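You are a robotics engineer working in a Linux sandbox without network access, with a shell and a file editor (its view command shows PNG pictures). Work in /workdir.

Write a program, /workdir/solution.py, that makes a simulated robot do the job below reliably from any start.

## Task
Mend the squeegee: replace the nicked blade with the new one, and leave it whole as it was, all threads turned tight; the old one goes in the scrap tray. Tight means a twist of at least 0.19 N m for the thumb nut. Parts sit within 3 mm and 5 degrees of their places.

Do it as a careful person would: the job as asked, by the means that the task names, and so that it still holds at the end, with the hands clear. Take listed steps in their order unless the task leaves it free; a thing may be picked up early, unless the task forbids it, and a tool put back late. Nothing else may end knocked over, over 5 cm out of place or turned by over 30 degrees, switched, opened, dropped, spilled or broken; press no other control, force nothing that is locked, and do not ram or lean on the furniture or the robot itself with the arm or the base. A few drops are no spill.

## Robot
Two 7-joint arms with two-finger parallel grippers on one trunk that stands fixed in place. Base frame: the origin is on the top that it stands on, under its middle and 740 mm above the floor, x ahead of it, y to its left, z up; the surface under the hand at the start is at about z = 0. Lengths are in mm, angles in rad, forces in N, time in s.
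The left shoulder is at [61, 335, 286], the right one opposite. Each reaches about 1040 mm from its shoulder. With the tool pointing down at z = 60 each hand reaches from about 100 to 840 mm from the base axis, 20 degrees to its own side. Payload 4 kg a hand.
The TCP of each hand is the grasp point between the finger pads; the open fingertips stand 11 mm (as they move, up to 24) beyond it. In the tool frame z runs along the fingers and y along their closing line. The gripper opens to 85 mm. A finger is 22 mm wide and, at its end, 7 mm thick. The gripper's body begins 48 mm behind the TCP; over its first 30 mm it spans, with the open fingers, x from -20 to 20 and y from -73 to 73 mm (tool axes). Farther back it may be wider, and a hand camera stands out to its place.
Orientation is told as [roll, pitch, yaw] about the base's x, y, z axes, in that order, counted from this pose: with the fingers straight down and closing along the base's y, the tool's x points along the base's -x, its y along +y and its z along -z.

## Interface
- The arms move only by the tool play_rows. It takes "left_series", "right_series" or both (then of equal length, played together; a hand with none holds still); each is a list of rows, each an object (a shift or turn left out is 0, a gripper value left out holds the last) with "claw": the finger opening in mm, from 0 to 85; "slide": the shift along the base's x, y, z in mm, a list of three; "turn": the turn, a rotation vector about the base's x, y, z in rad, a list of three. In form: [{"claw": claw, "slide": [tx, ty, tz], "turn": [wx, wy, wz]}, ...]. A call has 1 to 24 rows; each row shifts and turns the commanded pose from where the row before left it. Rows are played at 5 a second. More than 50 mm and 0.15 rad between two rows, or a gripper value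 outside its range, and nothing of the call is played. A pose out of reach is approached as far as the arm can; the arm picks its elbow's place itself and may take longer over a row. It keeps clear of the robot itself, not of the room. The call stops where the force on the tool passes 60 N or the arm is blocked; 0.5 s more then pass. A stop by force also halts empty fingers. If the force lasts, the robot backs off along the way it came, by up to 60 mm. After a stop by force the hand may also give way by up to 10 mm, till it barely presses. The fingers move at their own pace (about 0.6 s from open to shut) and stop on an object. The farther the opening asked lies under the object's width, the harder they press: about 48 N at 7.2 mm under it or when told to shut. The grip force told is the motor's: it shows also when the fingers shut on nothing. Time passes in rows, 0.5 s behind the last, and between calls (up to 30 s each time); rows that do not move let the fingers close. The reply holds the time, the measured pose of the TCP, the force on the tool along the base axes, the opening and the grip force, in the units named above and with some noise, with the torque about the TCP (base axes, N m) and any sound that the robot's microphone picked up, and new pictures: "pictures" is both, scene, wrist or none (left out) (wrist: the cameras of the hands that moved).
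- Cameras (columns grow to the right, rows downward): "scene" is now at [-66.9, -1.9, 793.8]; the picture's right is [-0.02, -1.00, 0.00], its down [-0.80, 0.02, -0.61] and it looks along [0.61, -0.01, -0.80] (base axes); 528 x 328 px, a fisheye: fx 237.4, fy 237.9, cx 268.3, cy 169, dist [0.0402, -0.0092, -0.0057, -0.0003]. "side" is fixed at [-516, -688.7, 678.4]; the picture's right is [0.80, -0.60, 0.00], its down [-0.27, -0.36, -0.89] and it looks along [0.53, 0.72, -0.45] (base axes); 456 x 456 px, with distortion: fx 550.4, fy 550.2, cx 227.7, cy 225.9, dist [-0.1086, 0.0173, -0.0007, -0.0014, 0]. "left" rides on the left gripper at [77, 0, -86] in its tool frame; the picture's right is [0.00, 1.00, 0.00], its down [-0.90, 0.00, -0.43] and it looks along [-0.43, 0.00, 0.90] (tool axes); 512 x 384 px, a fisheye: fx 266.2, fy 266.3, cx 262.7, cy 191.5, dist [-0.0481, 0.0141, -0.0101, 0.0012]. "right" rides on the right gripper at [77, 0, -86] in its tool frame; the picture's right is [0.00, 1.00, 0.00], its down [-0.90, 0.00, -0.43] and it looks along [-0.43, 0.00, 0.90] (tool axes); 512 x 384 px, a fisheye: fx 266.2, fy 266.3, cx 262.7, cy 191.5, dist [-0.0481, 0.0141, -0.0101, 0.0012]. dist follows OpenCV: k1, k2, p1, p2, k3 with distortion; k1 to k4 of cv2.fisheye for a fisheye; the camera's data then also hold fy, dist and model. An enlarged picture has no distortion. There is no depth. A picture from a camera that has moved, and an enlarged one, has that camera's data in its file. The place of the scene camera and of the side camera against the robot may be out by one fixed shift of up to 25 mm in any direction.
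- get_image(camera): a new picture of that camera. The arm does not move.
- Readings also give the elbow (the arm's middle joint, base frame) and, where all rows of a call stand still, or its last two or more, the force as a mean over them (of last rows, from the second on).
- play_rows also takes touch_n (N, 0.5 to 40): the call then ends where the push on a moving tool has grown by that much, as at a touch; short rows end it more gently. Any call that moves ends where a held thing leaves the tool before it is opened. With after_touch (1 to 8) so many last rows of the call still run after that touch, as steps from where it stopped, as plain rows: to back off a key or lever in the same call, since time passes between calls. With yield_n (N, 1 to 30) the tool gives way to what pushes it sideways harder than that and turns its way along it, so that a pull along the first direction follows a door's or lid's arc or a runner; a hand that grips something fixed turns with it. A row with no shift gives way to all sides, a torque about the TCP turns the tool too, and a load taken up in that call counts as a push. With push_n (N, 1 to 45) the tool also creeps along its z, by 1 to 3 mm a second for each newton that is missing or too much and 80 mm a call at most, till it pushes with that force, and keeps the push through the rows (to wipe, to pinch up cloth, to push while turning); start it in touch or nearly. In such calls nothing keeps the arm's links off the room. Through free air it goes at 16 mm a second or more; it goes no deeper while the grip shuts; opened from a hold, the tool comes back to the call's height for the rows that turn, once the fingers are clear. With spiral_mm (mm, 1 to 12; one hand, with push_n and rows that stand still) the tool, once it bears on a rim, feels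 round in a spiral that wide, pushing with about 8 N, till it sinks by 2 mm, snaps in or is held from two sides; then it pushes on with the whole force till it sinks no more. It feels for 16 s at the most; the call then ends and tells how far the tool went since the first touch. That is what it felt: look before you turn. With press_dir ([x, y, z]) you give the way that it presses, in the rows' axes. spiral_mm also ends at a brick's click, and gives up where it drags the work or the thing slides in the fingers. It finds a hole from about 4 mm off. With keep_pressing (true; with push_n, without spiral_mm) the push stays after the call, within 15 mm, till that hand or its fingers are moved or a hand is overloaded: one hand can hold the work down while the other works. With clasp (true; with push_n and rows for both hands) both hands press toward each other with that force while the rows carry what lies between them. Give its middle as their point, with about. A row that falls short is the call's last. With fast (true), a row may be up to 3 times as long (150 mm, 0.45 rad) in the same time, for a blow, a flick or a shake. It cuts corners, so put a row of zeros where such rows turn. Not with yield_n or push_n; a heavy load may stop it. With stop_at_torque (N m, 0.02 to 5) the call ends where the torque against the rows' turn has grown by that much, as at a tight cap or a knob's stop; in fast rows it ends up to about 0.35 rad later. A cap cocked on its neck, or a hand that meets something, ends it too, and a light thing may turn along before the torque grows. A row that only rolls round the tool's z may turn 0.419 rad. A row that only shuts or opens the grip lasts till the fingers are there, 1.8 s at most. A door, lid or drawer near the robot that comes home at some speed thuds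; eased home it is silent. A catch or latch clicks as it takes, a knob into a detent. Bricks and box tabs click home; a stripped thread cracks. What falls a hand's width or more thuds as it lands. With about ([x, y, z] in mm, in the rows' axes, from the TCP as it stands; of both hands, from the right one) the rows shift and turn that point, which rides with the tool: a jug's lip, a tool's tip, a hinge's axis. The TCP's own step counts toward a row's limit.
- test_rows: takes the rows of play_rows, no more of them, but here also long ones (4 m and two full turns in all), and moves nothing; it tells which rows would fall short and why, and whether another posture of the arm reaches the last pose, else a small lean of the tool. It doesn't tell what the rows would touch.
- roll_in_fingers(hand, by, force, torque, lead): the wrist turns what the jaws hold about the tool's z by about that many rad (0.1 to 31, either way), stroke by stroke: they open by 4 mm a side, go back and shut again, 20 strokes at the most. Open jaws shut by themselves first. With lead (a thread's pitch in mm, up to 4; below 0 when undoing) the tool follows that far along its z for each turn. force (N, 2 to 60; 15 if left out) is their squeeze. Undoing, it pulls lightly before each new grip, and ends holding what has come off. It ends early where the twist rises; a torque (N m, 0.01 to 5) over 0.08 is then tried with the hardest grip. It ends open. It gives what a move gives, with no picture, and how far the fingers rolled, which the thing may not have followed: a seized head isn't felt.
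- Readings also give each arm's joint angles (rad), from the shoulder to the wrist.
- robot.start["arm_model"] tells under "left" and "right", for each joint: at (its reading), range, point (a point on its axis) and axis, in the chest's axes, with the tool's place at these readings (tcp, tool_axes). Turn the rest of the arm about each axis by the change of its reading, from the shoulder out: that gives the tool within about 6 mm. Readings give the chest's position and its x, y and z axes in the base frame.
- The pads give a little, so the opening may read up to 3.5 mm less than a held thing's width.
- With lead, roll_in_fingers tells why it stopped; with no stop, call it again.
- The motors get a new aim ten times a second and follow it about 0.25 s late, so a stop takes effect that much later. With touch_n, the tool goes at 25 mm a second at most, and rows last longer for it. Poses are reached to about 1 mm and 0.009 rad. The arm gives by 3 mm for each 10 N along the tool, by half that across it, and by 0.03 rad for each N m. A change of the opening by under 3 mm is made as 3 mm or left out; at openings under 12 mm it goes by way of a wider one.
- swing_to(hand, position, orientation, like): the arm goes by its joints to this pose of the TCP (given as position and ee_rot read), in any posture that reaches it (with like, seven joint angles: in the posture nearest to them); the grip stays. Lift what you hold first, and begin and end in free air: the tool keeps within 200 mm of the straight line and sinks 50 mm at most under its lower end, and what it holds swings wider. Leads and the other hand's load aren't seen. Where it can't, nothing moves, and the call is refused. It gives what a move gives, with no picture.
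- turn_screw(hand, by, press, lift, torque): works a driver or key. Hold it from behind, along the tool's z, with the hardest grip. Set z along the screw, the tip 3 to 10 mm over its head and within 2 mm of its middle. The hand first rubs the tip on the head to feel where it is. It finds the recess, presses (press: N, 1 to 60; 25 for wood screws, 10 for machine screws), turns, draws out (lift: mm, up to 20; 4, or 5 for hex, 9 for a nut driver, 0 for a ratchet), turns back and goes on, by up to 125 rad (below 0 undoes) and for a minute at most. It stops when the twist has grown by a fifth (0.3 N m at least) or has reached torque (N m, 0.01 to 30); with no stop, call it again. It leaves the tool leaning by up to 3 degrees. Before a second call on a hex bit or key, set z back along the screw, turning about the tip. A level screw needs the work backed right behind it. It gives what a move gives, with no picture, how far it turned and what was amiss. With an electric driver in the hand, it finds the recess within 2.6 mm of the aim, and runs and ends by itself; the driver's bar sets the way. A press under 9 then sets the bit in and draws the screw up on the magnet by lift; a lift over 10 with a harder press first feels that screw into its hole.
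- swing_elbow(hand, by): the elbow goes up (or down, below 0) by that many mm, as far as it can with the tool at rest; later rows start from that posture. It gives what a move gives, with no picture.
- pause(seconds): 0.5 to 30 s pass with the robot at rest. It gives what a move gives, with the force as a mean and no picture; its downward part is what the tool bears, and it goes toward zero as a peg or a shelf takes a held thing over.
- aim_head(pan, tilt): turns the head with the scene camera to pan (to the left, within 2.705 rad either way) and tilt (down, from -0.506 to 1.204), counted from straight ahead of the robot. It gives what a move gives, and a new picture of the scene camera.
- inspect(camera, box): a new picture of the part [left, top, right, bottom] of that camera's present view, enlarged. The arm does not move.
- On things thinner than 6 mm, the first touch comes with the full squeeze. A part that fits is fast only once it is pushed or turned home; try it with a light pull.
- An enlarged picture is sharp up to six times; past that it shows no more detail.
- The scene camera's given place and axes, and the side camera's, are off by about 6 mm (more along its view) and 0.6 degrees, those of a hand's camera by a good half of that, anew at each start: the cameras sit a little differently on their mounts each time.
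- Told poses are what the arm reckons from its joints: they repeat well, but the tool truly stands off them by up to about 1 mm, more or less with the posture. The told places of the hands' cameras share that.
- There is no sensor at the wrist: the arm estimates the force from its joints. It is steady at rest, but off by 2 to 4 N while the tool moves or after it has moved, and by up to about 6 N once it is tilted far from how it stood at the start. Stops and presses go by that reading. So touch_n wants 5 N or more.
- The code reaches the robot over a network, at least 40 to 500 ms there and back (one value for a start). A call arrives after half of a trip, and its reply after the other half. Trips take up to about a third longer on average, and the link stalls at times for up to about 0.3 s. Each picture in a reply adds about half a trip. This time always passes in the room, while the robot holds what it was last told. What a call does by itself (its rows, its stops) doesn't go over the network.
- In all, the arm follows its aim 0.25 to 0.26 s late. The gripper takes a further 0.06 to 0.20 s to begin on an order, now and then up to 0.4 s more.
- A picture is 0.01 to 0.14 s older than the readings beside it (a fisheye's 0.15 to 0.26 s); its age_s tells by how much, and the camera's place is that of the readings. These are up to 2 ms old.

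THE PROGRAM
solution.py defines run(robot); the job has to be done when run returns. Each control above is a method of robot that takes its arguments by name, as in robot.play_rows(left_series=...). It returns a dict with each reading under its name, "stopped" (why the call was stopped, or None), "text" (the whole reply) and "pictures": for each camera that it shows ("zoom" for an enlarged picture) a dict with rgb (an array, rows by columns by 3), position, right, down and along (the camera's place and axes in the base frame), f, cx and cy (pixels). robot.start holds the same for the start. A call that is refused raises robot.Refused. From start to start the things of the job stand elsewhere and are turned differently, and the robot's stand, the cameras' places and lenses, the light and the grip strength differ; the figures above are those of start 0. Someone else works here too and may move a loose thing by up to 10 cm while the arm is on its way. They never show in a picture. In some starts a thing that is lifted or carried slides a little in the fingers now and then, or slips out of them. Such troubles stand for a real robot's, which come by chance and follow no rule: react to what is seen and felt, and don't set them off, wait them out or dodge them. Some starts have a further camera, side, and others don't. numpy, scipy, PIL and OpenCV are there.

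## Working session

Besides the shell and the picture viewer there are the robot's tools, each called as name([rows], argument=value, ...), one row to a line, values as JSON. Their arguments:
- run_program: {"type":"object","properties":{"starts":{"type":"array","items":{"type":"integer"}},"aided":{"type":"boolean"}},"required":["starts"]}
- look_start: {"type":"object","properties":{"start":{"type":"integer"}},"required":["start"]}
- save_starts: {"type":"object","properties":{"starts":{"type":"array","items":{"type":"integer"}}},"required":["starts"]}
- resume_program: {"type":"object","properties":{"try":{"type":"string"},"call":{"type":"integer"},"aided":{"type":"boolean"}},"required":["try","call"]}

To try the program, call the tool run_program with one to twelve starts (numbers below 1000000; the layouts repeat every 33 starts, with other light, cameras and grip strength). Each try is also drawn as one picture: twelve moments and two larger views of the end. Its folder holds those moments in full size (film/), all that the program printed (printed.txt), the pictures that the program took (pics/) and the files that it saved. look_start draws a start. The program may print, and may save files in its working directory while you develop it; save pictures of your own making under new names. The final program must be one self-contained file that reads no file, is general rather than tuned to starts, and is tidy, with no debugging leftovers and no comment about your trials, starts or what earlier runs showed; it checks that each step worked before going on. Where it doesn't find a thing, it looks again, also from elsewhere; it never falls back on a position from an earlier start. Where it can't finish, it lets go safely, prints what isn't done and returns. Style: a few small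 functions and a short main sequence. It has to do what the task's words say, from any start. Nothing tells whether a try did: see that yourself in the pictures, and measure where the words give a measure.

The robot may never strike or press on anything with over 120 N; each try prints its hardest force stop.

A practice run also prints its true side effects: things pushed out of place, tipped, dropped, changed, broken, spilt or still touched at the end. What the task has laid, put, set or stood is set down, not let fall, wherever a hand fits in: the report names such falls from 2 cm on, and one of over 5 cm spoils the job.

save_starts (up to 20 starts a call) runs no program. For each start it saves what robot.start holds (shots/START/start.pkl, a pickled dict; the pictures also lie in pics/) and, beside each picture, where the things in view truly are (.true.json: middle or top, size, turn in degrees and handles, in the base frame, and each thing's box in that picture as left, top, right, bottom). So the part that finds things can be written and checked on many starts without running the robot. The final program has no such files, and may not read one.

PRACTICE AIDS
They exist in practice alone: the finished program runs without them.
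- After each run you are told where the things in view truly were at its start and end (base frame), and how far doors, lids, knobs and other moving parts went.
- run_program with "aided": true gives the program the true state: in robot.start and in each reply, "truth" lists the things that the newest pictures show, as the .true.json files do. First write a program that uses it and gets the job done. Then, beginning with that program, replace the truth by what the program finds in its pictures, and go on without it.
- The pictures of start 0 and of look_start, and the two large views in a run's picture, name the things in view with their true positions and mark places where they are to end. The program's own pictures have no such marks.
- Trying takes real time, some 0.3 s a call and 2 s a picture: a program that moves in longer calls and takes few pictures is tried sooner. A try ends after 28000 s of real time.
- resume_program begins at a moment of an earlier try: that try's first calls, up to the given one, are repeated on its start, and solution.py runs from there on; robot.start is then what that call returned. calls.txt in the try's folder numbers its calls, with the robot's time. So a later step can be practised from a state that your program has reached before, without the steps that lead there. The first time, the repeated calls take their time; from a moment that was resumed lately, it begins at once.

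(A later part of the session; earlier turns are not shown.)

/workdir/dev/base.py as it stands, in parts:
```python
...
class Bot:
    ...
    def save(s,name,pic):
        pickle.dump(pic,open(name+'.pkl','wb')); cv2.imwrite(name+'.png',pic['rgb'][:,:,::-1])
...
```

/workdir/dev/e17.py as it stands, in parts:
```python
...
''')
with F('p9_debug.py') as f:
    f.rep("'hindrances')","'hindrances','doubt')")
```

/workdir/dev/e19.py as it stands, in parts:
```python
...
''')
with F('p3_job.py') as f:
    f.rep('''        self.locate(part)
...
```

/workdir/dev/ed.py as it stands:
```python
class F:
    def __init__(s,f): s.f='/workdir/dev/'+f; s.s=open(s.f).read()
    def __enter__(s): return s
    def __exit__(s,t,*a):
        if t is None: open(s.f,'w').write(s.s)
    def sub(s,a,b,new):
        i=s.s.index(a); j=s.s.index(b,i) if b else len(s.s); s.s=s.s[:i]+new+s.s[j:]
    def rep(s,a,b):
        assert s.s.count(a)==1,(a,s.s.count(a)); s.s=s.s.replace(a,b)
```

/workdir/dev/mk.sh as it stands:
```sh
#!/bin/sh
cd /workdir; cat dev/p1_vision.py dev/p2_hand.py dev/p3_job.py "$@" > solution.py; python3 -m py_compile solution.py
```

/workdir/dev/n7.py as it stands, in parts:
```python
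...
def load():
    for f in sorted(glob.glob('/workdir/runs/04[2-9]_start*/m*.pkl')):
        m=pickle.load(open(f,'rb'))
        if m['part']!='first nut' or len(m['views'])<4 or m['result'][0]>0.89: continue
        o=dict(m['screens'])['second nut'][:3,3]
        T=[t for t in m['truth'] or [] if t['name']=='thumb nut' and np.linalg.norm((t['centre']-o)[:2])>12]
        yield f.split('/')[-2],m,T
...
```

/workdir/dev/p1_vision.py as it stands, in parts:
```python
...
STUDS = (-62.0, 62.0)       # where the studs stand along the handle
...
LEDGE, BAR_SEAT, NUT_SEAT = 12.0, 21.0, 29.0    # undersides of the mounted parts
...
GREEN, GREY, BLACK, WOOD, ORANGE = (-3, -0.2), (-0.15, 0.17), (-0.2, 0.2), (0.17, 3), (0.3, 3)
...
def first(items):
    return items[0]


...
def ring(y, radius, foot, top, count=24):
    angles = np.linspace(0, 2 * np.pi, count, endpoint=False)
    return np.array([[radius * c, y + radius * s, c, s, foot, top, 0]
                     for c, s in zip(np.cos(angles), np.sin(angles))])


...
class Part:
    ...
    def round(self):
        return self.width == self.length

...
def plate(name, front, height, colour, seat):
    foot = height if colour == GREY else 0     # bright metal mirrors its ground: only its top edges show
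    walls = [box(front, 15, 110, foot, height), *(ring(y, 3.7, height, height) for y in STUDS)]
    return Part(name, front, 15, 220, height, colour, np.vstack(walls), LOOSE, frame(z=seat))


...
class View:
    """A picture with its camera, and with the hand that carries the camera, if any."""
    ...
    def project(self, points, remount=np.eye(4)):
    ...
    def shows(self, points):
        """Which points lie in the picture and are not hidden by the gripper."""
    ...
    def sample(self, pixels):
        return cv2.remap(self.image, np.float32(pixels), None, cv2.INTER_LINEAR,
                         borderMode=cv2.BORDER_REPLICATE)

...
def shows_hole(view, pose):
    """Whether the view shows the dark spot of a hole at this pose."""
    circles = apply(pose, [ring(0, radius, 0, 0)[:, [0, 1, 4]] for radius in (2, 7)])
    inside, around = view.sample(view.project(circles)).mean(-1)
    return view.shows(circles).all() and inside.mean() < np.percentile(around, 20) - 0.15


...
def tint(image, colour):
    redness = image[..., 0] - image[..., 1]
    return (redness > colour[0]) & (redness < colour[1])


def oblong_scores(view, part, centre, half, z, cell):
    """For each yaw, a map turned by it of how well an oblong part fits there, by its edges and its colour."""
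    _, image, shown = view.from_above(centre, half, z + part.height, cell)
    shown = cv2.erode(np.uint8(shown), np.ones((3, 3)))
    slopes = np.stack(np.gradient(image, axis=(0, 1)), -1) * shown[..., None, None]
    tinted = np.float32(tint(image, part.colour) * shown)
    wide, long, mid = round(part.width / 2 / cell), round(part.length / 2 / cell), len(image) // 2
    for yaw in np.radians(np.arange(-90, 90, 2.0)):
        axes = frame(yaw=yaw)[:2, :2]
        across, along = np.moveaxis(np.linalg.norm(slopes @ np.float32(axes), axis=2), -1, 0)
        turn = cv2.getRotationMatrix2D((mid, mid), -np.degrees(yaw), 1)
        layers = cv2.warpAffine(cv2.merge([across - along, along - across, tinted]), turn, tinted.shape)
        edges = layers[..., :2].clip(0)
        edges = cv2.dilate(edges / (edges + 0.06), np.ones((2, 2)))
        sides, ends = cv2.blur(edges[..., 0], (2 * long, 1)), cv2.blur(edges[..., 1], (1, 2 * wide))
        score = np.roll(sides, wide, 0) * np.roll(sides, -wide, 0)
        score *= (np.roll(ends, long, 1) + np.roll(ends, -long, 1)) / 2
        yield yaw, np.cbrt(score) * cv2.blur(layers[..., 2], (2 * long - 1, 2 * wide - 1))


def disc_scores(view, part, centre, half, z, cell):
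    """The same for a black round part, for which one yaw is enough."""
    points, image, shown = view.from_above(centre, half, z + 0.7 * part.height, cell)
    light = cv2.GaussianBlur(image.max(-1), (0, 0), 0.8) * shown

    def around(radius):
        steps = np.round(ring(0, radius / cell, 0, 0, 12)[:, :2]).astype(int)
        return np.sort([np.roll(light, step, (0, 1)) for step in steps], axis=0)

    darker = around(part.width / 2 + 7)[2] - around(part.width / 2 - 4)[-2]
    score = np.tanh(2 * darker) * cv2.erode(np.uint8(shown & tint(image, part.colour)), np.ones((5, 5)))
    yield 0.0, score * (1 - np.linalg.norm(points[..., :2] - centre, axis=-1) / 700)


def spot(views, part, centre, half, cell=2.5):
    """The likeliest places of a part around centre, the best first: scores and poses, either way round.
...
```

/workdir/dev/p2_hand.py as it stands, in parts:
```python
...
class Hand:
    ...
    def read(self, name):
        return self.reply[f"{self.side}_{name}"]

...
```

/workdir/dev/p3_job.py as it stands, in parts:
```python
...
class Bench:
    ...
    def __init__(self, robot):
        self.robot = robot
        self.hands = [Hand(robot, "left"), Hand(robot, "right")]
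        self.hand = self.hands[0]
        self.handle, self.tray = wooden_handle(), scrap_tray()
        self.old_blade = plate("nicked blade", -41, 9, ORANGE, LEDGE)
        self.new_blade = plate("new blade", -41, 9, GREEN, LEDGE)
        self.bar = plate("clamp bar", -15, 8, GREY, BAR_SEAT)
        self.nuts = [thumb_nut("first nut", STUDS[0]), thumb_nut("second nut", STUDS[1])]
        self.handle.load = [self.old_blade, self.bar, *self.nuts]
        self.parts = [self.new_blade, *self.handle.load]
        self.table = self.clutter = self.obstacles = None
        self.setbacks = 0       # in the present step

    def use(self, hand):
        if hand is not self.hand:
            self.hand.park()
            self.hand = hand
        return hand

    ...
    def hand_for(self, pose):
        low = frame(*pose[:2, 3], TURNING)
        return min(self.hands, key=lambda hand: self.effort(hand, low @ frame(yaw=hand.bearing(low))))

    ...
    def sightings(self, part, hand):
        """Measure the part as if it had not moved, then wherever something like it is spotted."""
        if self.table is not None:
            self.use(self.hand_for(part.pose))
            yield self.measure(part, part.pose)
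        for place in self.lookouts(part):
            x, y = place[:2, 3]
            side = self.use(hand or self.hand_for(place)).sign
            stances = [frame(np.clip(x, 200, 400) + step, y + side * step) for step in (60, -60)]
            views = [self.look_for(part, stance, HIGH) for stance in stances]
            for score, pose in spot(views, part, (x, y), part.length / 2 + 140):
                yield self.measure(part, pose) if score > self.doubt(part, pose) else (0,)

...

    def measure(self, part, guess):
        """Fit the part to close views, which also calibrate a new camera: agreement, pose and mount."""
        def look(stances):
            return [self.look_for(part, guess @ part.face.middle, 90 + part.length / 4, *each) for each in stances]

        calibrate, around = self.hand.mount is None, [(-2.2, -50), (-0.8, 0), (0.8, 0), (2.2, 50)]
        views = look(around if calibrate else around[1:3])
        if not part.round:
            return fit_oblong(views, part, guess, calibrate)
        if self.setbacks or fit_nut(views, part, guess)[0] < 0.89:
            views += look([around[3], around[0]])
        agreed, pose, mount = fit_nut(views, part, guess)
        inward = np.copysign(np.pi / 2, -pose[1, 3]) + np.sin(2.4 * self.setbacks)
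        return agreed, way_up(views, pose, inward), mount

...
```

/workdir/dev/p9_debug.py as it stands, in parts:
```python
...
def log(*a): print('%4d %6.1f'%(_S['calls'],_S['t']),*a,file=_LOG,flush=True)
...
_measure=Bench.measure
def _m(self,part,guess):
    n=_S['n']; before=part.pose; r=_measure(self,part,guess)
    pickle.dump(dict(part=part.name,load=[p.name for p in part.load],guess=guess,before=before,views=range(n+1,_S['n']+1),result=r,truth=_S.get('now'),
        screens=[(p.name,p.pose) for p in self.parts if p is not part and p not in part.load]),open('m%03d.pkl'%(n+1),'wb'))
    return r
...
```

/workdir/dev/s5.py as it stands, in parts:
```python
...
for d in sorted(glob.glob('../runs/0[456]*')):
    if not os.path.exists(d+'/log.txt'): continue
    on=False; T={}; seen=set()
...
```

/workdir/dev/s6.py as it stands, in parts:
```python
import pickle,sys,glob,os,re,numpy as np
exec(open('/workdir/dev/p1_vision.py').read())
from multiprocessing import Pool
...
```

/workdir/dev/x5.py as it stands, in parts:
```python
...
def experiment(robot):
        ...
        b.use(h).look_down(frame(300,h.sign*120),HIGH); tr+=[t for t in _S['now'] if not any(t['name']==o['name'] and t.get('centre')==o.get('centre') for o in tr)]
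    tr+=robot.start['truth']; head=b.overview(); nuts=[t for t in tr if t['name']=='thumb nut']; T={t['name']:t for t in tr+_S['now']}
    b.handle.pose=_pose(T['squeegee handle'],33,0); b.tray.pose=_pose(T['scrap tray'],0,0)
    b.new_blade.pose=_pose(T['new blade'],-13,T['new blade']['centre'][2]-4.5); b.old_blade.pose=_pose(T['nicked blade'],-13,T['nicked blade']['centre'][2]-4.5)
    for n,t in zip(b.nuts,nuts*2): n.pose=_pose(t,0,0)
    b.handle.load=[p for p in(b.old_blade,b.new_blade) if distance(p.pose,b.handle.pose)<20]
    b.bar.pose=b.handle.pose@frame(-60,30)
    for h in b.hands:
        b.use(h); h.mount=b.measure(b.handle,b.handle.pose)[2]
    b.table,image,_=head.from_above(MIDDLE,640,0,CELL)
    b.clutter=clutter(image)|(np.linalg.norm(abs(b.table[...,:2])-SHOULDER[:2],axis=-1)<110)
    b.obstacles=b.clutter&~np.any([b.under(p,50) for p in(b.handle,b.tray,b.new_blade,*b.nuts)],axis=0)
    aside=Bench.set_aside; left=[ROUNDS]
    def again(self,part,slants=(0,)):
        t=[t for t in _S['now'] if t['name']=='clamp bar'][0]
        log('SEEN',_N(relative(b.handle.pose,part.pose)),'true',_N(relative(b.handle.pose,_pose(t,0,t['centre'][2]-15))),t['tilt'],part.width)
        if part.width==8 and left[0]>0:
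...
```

```bash
cd /workdir/runs; ../dev/lg 067_start311 480 640 "measure|TRUE|TROUB|grasp|lower|fit|release|take" 200
```

```text
484 measure handle [205.5 222.3 0 0 0 -8.8] -> (0.94,[205.7 222.6 0 0 0 -8.9])
502 >> grasp left new blade [-13 109.1 24 -0 -34.4 -90]
505 fit v111 [210.1 495.8 12.4 0 0 -26.8] -> ([210.3 496 12.4 0 0 -26.7],0.98)
509 TRUE new blade 198,501,50 y-27 t0
509 take new blade ([205.7 222.6 12 0 0 -8.9]) -> [205.7 222.6 12 0 0 -8.9] 
510 TRUE new blade 175,259,50 y-9 t0
511 TRUE new blade 174,258,50 y-9 t0
512 fit v112 [187.5 257.3 46.1 -0.2 0.2 -8.9] -> ([187.2 256.7 45.8 -0.4 0.2 -8.9],1.00)
512 fit v112 [205.7 222.6 0 0 0 -8.9] -> ([207.2 222.2 0 0 0 -8.9],0.91)
513 TRUE new blade 194,224,50 y-9 t0
514 TRUE new blade 196,226,43 y-9 t1
514 lower left [207.2 222.2 12 0 0 -8.9] -> 24.21 
515 TRUE new blade 196,226,52 y-9 t1
517 fit v113 [209.1 224.6 46.4 -0.1 0.2 -9] -> ([209.2 224.9 48 -0.8 0.2 -8.9],0.99)
518 TRUE new blade 195,224,51 y-9 t0
519 TRUE new blade 199,227,42 y-9 t0
519 lower left [207.2 222.2 12 0 0 -8.9] -> 24.99 
520 TRUE new blade 199,227,50 y-9 t0
522 fit v114 [212.3 225.2 46 -0.1 0.2 -8.9] -> ([212 225.4 46 0 0.2 -9],0.99)
523 TRUE new blade 196,224,50 y-9 t0
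524 TRUE new blade 198,226,42 y-9 t0
524 lower left [208.5 222 12 0 0 -8.9] -> 25.25 
525 TRUE new blade 199,227,50 y-9 t0
526 TRUE new blade 199,226,50 y-9 t0
527 fit v115 [211.7 225.3 45.6 0.1 -0.2 -9] -> ([212 225 45.9 -0 -0.2 -9],0.99)
528 TRUE new blade 194,225,50 y-9 t0
529 TRUE new blade 197,229,42 y-9 t0
529 lower left [207.4 223.5 12 0 0 -8.9] -> 25.33 
530 TRUE new blade 198,229,51 y-9 t0
532 fit v116 [210.8 227 45.5 0.1 0 -9] -> ([210.8 227.3 46.8 -0.7 0 -8.9],1.00)
533 TRUE new blade 193,224,49 y-9 t0
534 TRUE new blade 199,230,44 y-9 t1
534 lower left [206 222.4 12 0 0 -8.9] -> 25.16 
535 TRUE new blade 200,230,52 y-9 t1
537 fit v117 [213.2 229 45.6 -0 0.2 -9] -> ([213.1 228.6 47.2 -1 0.2 -9],1.00)
538 TRUE new blade 194,222,50 y-9 t0
539 TRUE new blade 204,230,42 y-9 t0
539 lower left [207 220.9 12 0 0 -8.9] -> 24.75 
540 TRUE new blade 204,231,50 y-9 t0
542 fit v118 [217.3 229.4 45.5 0.3 -0.1 -9] -> ([217 229.6 46 0.1 -0.1 -9],1.00)
542 !!! TROUBLE land the new blade does not go down to its place
543 TRUE new blade 204,231,53 y-9 t1
544 TRUE new blade 374,531,50 y-9 t0
545 TRUE new blade 374,531,5 y-9 t0
545 lower left [386.3 530.6 0 0 0 -9] -> -0.23 
546 TRUE new blade 376,530,5 y-9 t0
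546 >> release left
547 TRUE new blade 376,531,5 y-9 t0
558 measure new blade [389.1 529.4 -0.2 0.1 0 -8.5] -> (1.01,[389 528.8 0.3 0.1 0 -9.1])
569 measure handle [207.2 222.2 0 0 0 -8.9] -> (0.95,[205.9 222.6 0 0 0 -8.9])
575 >> grasp left new blade [-13 23.9 24 0 -34.4 90]
578 fit v123 [389 528.8 0.3 0 0 -9.1] -> ([388.8 528.3 0.3 0 0 -8.9],0.97)
579 TRUE new blade 411,610,5 y-9 t0
580 TRUE new blade 413,612,5 y-9 t0
581 TRUE new blade 406,617,5 y-12 t0
581 !!! TROUBLE grasp the new blade is not in the fingers
582 TRUE new blade 408,616,5 y-11 t0
592 measure new blade [390.6 528.2 0 0 0 -9] -> (0.00,[398.9 528.5 13.8 10.9 -34.8 -19.9])
604 measure new blade [424.4 616.2 0 0 0 -10] -> (1.00,[421 613.4 0.2 0.1 0 -10.9])
615 measure handle [205.9 222.6 0 0 0 -8.9] -> (0.96,[205.9 222.6 0 0 0 -8.9])
627 measure handle [207.9 222.2 0 0 0 -10] -> (0.97,[205.9 222.8 0 0 0 -8.9])
633 >> grasp left new blade [-13 -80.8 23.6 0 17.2 -90]
636 fit v136 [421 613.4 0.2 0 0 -10.9] -> ([421.1 613.7 0.2 0 0 -10.9],0.98)
640 TRUE new blade 408,616,50 y-11 t0
640 take new blade ([205.9 222.8 12 0 0 -8.9]) -> [205.9 222.8 12 0 0 -8.9] 
```

```bash
cd /workdir/dev; python3 - <<'EOF'
from ed import F
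with F('p1_vision.py') as f:
    f.rep('''def oblong_scores(view, part, centre, half, z, cell):
    """For each yaw, a map turned by it of how well an oblong part fits there, by its edges and its colour."""''',
'''def around(light, radius):
    """The light on a circle round each cell of a map, the darkest first."""
    steps = np.round(ring(0, radius, 0, 0, 12)[:, :2]).astype(int)
    return np.sort([np.roll(light, step, (0, 1)) for step in steps], axis=0)


def oblong_scores(view, part, centre, half, z, cell):
    """For each yaw, a map turned by it of how well an oblong part fits there, by edges, colour and holes."""''')
    f.rep('''    tinted = np.float32(tint(image, part.colour) * shown)
''','''    tinted, light = np.float32(tint(image, part.colour) * shown), image.mean(-1)
    dots = cv2.dilate(8 * (around(light, 8 / cell)[0] - light) * shown, np.ones((3, 3))).clip(0, 1)
''')
    f.rep('''along - across, tinted]), turn''','''along - across, tinted, dots]), turn''')
    f.rep('''        yield yaw, np.cbrt(score) * cv2.blur(layers[..., 2], (2 * long - 1, 2 * wide - 1))
''','''        holes = np.minimum(*(np.roll(layers[..., 3], round(y / cell), 1) for y in STUDS)) * part.narrow
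        yield yaw, np.cbrt(score) * cv2.blur(layers[..., 2], (2 * long - 1, 2 * wide - 1)) * (1 + 0.7 * holes)
''')
    f.sub('''    light = cv2.GaussianBlur(image.max(-1), (0, 0), 0.8) * shown
''','''    score = np.tanh''','''    light = cv2.GaussianBlur(image.max(-1), (0, 0), 0.8) * shown
    darker = around(light, (part.width / 2 + 7) / cell)[2] - around(light, (part.width / 2 - 4) / cell)[-2]
''')
    f.rep('''    inside, around = view.sample(view.project(circles)).mean(-1)
    return view.shows(circles).all() and inside.mean() < np.percentile(around, 20) - 0.15''','''    inside, outside = view.sample(view.project(circles)).mean(-1)
    return view.shows(circles).all() and inside.mean() < np.percentile(outside, 20) - 0.15''')
with F('p3_job.py') as f:
    f.rep('''            self.use(self.hand_for(part.pose))
            yield self.measure(part, part.pose)
''','''            yield self.measure(part, part.pose, hand)
''')
    f.rep('''yield self.measure(part, pose) if''','''yield self.measure(part, pose, hand) if''')
    f.rep('''def measure(self, part, guess):''','''def measure(self, part, guess, hand):''')
    f.rep('''        calibrate, around = self.hand.mount is None, [(-2.2, -50), (-0.8, 0), (0.8, 0), (2.2, 50)]
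        views = look(around if calibrate else around[1:3])
''','''        calibrate = self.use(hand or self.hand_for(guess)).mount is None
        circuit = [(-2.2, -50), (-0.8, 0), (0.8, 0), (2.2, 50)]
        views = look(circuit if calibrate else circuit[1:3])
''')
    f.rep('''look([around[3], around[0]])''','''look([circuit[3], circuit[0]])''')
with F('p9_debug.py') as f:
    f.rep("def _m(self,part,guess):","def _m(self,part,guess,hand):"); f.rep("_measure(self,part,guess)","_measure(self,part,guess,hand)")
with F('x5.py') as f: f.rep("b.measure(b.handle,b.handle.pose)","b.measure(b.handle,b.handle.pose,h)")
EOF
cat > s7.py <<'EOF'
import pickle,sys,glob,os,re,numpy as np
src=open('/workdir/dev/p1_vision.py').read().replace("0.7 * holes","BONUS * holes")
exec(src)
from multiprocessing import Pool
cv2.setNumThreads(1)
def V(d,i):
    p=pickle.load(open(d+'/%s.pkl'%i,'rb')); return View(p,p['mount'],p['hand'],p['gap'])
cases=[]
for d in sorted(glob.glob('../runs/06[07]*')+glob.glob('../runs/058*')):
    T=None; seen=set()
    for l in open(d+'/log.txt'):
        m=re.search(r'TRUE.*clamp bar (-?\d+),(-?\d+),(-?\d+) y(-?\d+) t(\d+)',l)
        if m: T=tuple(map(int,m.groups()))
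        m=re.search(r'spot \(([v\d,]+)\) clamp bar \((.*?),(.*?)\) (250|720)',l)
        if m and T:
            c=(float(m[2]),float(m[3])); key=(T,round(c[0]/30),round(c[1]/30))
            if key not in seen and ('067' in d or (m[4]=='250' and np.hypot(c[0]-T[0],c[1]-T[1])<140 and abs(T[4]-90)>20)): cases.append((d,m[1].split(','),c,int(m[4]),T))
            seen.add(key)
bar=plate("clamp bar", -15, 8, GREY, BAR_SEAT)
def job(k):
    global BONUS
    d,vs,c,half,t=k; views=[V(d,v) for v in vs]; r=[]
    for BONUS in(0,0.7):
        C=[(s,np.hypot(*(p[:2,3]-t[:2])),p[0,3]) for s,p in spot(views,bar,c,half,2.5 if half==250 else 4.)]; tol=18 if half==250 else 50
        r+=[max([s for s,e,x in C if e<tol],default=0),max([s for s,e,x in C if e>=tol],default=0),max([s for s,e,x in C if e>=50 and x>400],default=0)]
    return (d[8:],vs[0],half,np.hypot(c[0]-t[0],c[1]-t[1]),t[2],t[4],*r)
print(len(cases))
with Pool(4) as P: o=P.map(job,cases,1)
pickle.dump(o,open('/tmp/s7.pkl','wb'))
near=[e for e in o if e[2]==250 and e[3]<150]
print(len(near),sum(e[6]>.25 for e in near),sum(e[9]>.25 for e in near),'false far max',max(e[8] for e in o if e[2]==250),max(e[11] for e in o if e[2]==250))
for e in o:
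    if e[2]==720 or e[3]<150 and not(e[6]>.25 and e[9]>.25): print('%s %s %d d%d z%d t%d | %.2f %.2f %.2f | %.2f %.2f %.2f'%e)
EOF
time OMP_NUM_THREADS=1 timeout 570 python3 s7.py
```

```text
119
110 86 99 false far max 0.5228909 0.48104194
058_start3 v047 250 d46 z23 t32 | 0.00 0.40 0.40 | 0.63 0.00 0.00
058_start9 v047 250 d34 z23 t32 | 0.00 0.52 0.52 | 0.68 0.00 0.00
060_start14 v047 250 d36 z24 t141 | 0.00 0.55 0.00 | 0.63 0.00 0.00
060_start14 v073 250 d49 z24 t141 | 0.00 0.44 0.41 | 0.70 0.00 0.00
060_start14 v153 250 d46 z23 t151 | 0.00 0.48 0.00 | 0.60 0.00 0.00
060_start16 v145 250 d10 z14 t53 | 0.00 0.44 0.44 | 0.00 0.44 0.44
060_start16 v158 250 d87 z14 t53 | 0.00 0.48 0.48 | 0.00 0.48 0.48
060_start3 v047 250 d48 z24 t39 | 0.00 0.40 0.37 | 0.00 0.40 0.37
060_start3 v054 250 d20 z24 t39 | 0.00 0.39 0.35 | 0.50 0.35 0.00
060_start3 v060 250 d133 z24 t39 | 0.00 0.48 0.00 | 0.00 0.48 0.00
060_start3 v070 250 d90 z24 t39 | 0.00 0.39 0.00 | 0.00 0.39 0.00
060_start9 v047 250 d33 z25 t138 | 0.00 0.49 0.00 | 0.70 0.00 0.00
060_start9 v093 250 d36 z23 t148 | 0.00 0.52 0.00 | 0.65 0.00 0.00
060_start9 v114 250 d138 z23 t148 | 0.00 0.57 0.00 | 0.00 0.57 0.00
067_start297 v125 250 d99 z4 t0 | 0.00 0.57 0.00 | 0.00 0.57 0.00
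067_start297 v135 720 d157 z4 t0 | 0.00 0.63 0.00 | 0.00 0.66 0.00
067_start297 v136 250 d148 z4 t0 | 0.00 0.58 0.00 | 0.91 0.55 0.00
067_start300 v137 250 d99 z4 t0 | 0.00 0.45 0.40 | 0.56 0.42 0.42
067_start300 v145 720 d199 z4 t0 | 0.72 0.00 0.00 | 0.91 0.00 0.00
067_start311 v148 250 d99 z4 t0 | 0.00 0.63 0.00 | 0.98 0.59 0.00
067_start313 v116 250 d100 z4 t0 | 0.00 0.35 0.00 | 0.00 0.35 0.00
067_start313 v126 720 d220 z4 t0 | 0.00 0.64 0.00 | 0.00 0.64 0.00
067_start313 v155 250 d100 z4 t0 | 0.00 0.36 0.00 | 0.00 0.36 0.00
067_start317 v143 250 d99 z4 t0 | 0.00 0.42 0.00 | 0.56 0.40 0.00
067_start317 v149 720 d360 z4 t0 | 0.00 0.60 0.00 | 0.71 0.00 0.00
067_start317 v174 250 d128 z4 t0 | 0.00 0.41 0.00 | 0.00 0.41 0.00
067_start317 v182 250 d99 z4 t0 | 0.00 0.48 0.42 | 0.00 0.48 0.42
067_start317 v207 250 d99 z4 t0 | 0.00 0.42 0.00 | 0.56 0.42 0.00
real	8m1.988s
user	15m44.231s
sys	0m3.715s
```

```bash
cd /workdir/runs; python3 - <<'EOF'
import pickle
from PIL import Image
C=[('297',125),('313',116),('317',174),('317',182)]
W=Image.new('RGB',(4*340,2*255))
for i,(s,v) in enumerate(C):
    for j in(0,1): W.paste(Image.fromarray(pickle.load(open(f'067_start{s}/v{v+j:03d}.pkl','rb'))['rgb']).resize((340,255),3),(i*340,j*255))
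W.save('/tmp/a.png')
EOF
```

```text
(no output)
```

View /tmp/a.png

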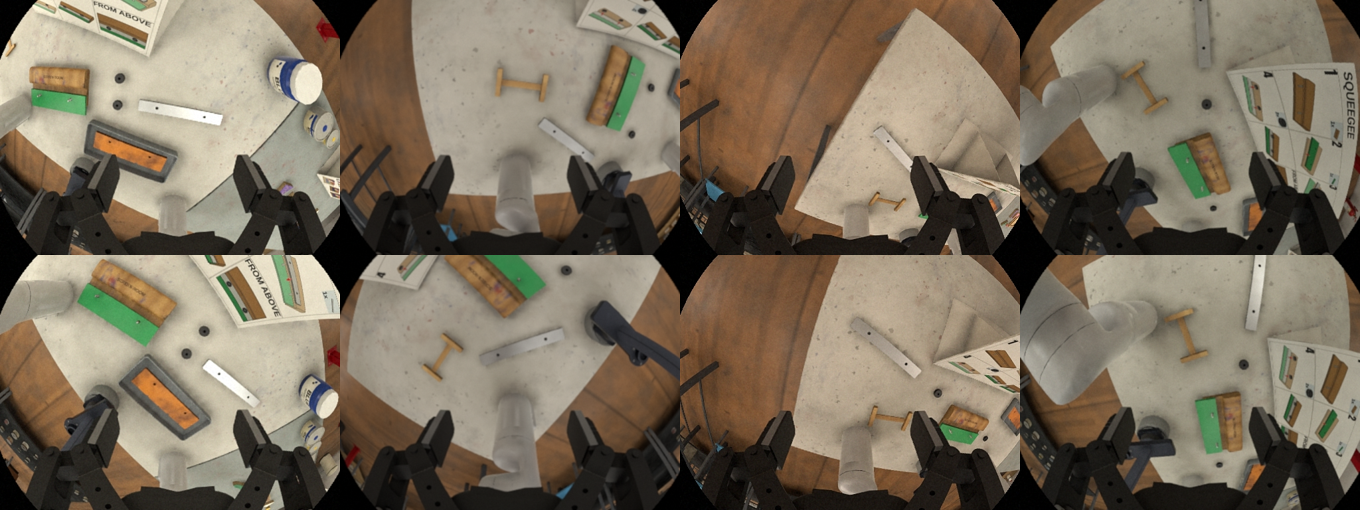

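```bash
cd /workdir; dev/mk.sh; for i in 1:vision 2:hand 3:job; do cp dev/p${i%%:*}_${i##*:}.py dev/bak/p${i%%:*}_068.py; done; cp solution.py dev/bak/solution_068.py; wc -l solution.py; awk 'length>118' solution.py; diff dev/bak/solution_064.py solution.py | grep '^>'
```

```text
1104 solution.py
> PLAIN_POSTURE = [-1.0, 0.4, 0.0, 1.2, 0.0, 1.5, 0.0]    # the joints of either arm at rest
> def shows_hole(view, pose):
>     """Whether the view shows the dark spot of a hole at this pose."""
>     circles = apply(pose, [ring(0, radius, 0, 0)[:, [0, 1, 4]] for radius in (2, 7)])
>     inside, outside = view.sample(view.project(circles)).mean(-1)
>     return view.shows(circles).all() and inside.mean() < np.percentile(outside, 20) - 0.15
> 
> 
>     """Fit a part that may lie either way round: its agreement, its pose and the mount of the camera.
> 
>     Any pair of long edges looks like a narrow plate, so that has to show one of its holes as well.
>     """
>             pierced = any(shows_hole(view, pose @ frame(0, y, part.height)) for view, y in product(views, STUDS))
>             possible = pose[2, 2] > 0.55 and part.corners(pose)[:, 2].min() > -9 and (pierced or not part.narrow)
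> def around(light, radius):
>     """The light on a circle round each cell of a map, the darkest first."""
>     steps = np.round(ring(0, radius, 0, 0, 12)[:, :2]).astype(int)
>     return np.sort([np.roll(light, step, (0, 1)) for step in steps], axis=0)
> 
> 
>     """For each yaw, a map turned by it of how well an oblong part fits there, by edges, colour and holes."""
>     tinted, light = np.float32(tint(image, part.colour) * shown), image.mean(-1)
>     dots = cv2.dilate(8 * (around(light, 8 / cell)[0] - light) * shown, np.ones((3, 3))).clip(0, 1)
>         layers = cv2.warpAffine(cv2.merge([across - along, along - across, tinted, dots]), turn, tinted.shape)
>         holes = np.minimum(*(np.roll(layers[..., 3], round(y / cell), 1) for y in STUDS)) * part.narrow
>         yield yaw, np.cbrt(score) * cv2.blur(layers[..., 2], (2 * long - 1, 2 * wide - 1)) * (1 + 0.7 * holes)
>     darker = around(light, (part.width / 2 + 7) / cell)[2] - around(light, (part.width / 2 - 4) / cell)[-2]
>         above, ahead = frame(*pose[:2, 3], height), max(-15, height - 280)     # the camera looks backward
>         stance = self.into_reach(above @ frame(yaw=self.bearing(above) + yaw) @ frame(ahead, aside), 15)
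>         """Go to rest at the side, and bring the arm back to its plain posture."""
>         if abs(np.subtract(self.read("joint angles"), PLAIN_POSTURE)).max() > 1:
>                                                  like=PLAIN_POSTURE)
>             yield self.measure(part, part.pose, hand)
>             side = self.use(hand or self.hand_for(place)).sign
>             stances = [frame(np.clip(x, 200, 400) + step, y + side * step) for step in (60, -60)]
>             views = [self.look_for(part, stance, HIGH) for stance in stances]
>                 yield self.measure(part, pose, hand) if score > self.doubt(part, pose) else (0,)
>     def measure(self, part, guess, hand):
>         calibrate = self.use(hand or self.hand_for(guess)).mount is None
>         circuit = [(-2.2, -50), (-0.8, 0), (0.8, 0), (2.2, 50)]
>         views = look(circuit if calibrate else circuit[1:3])
>             views += look([circuit[3], circuit[0]])
```

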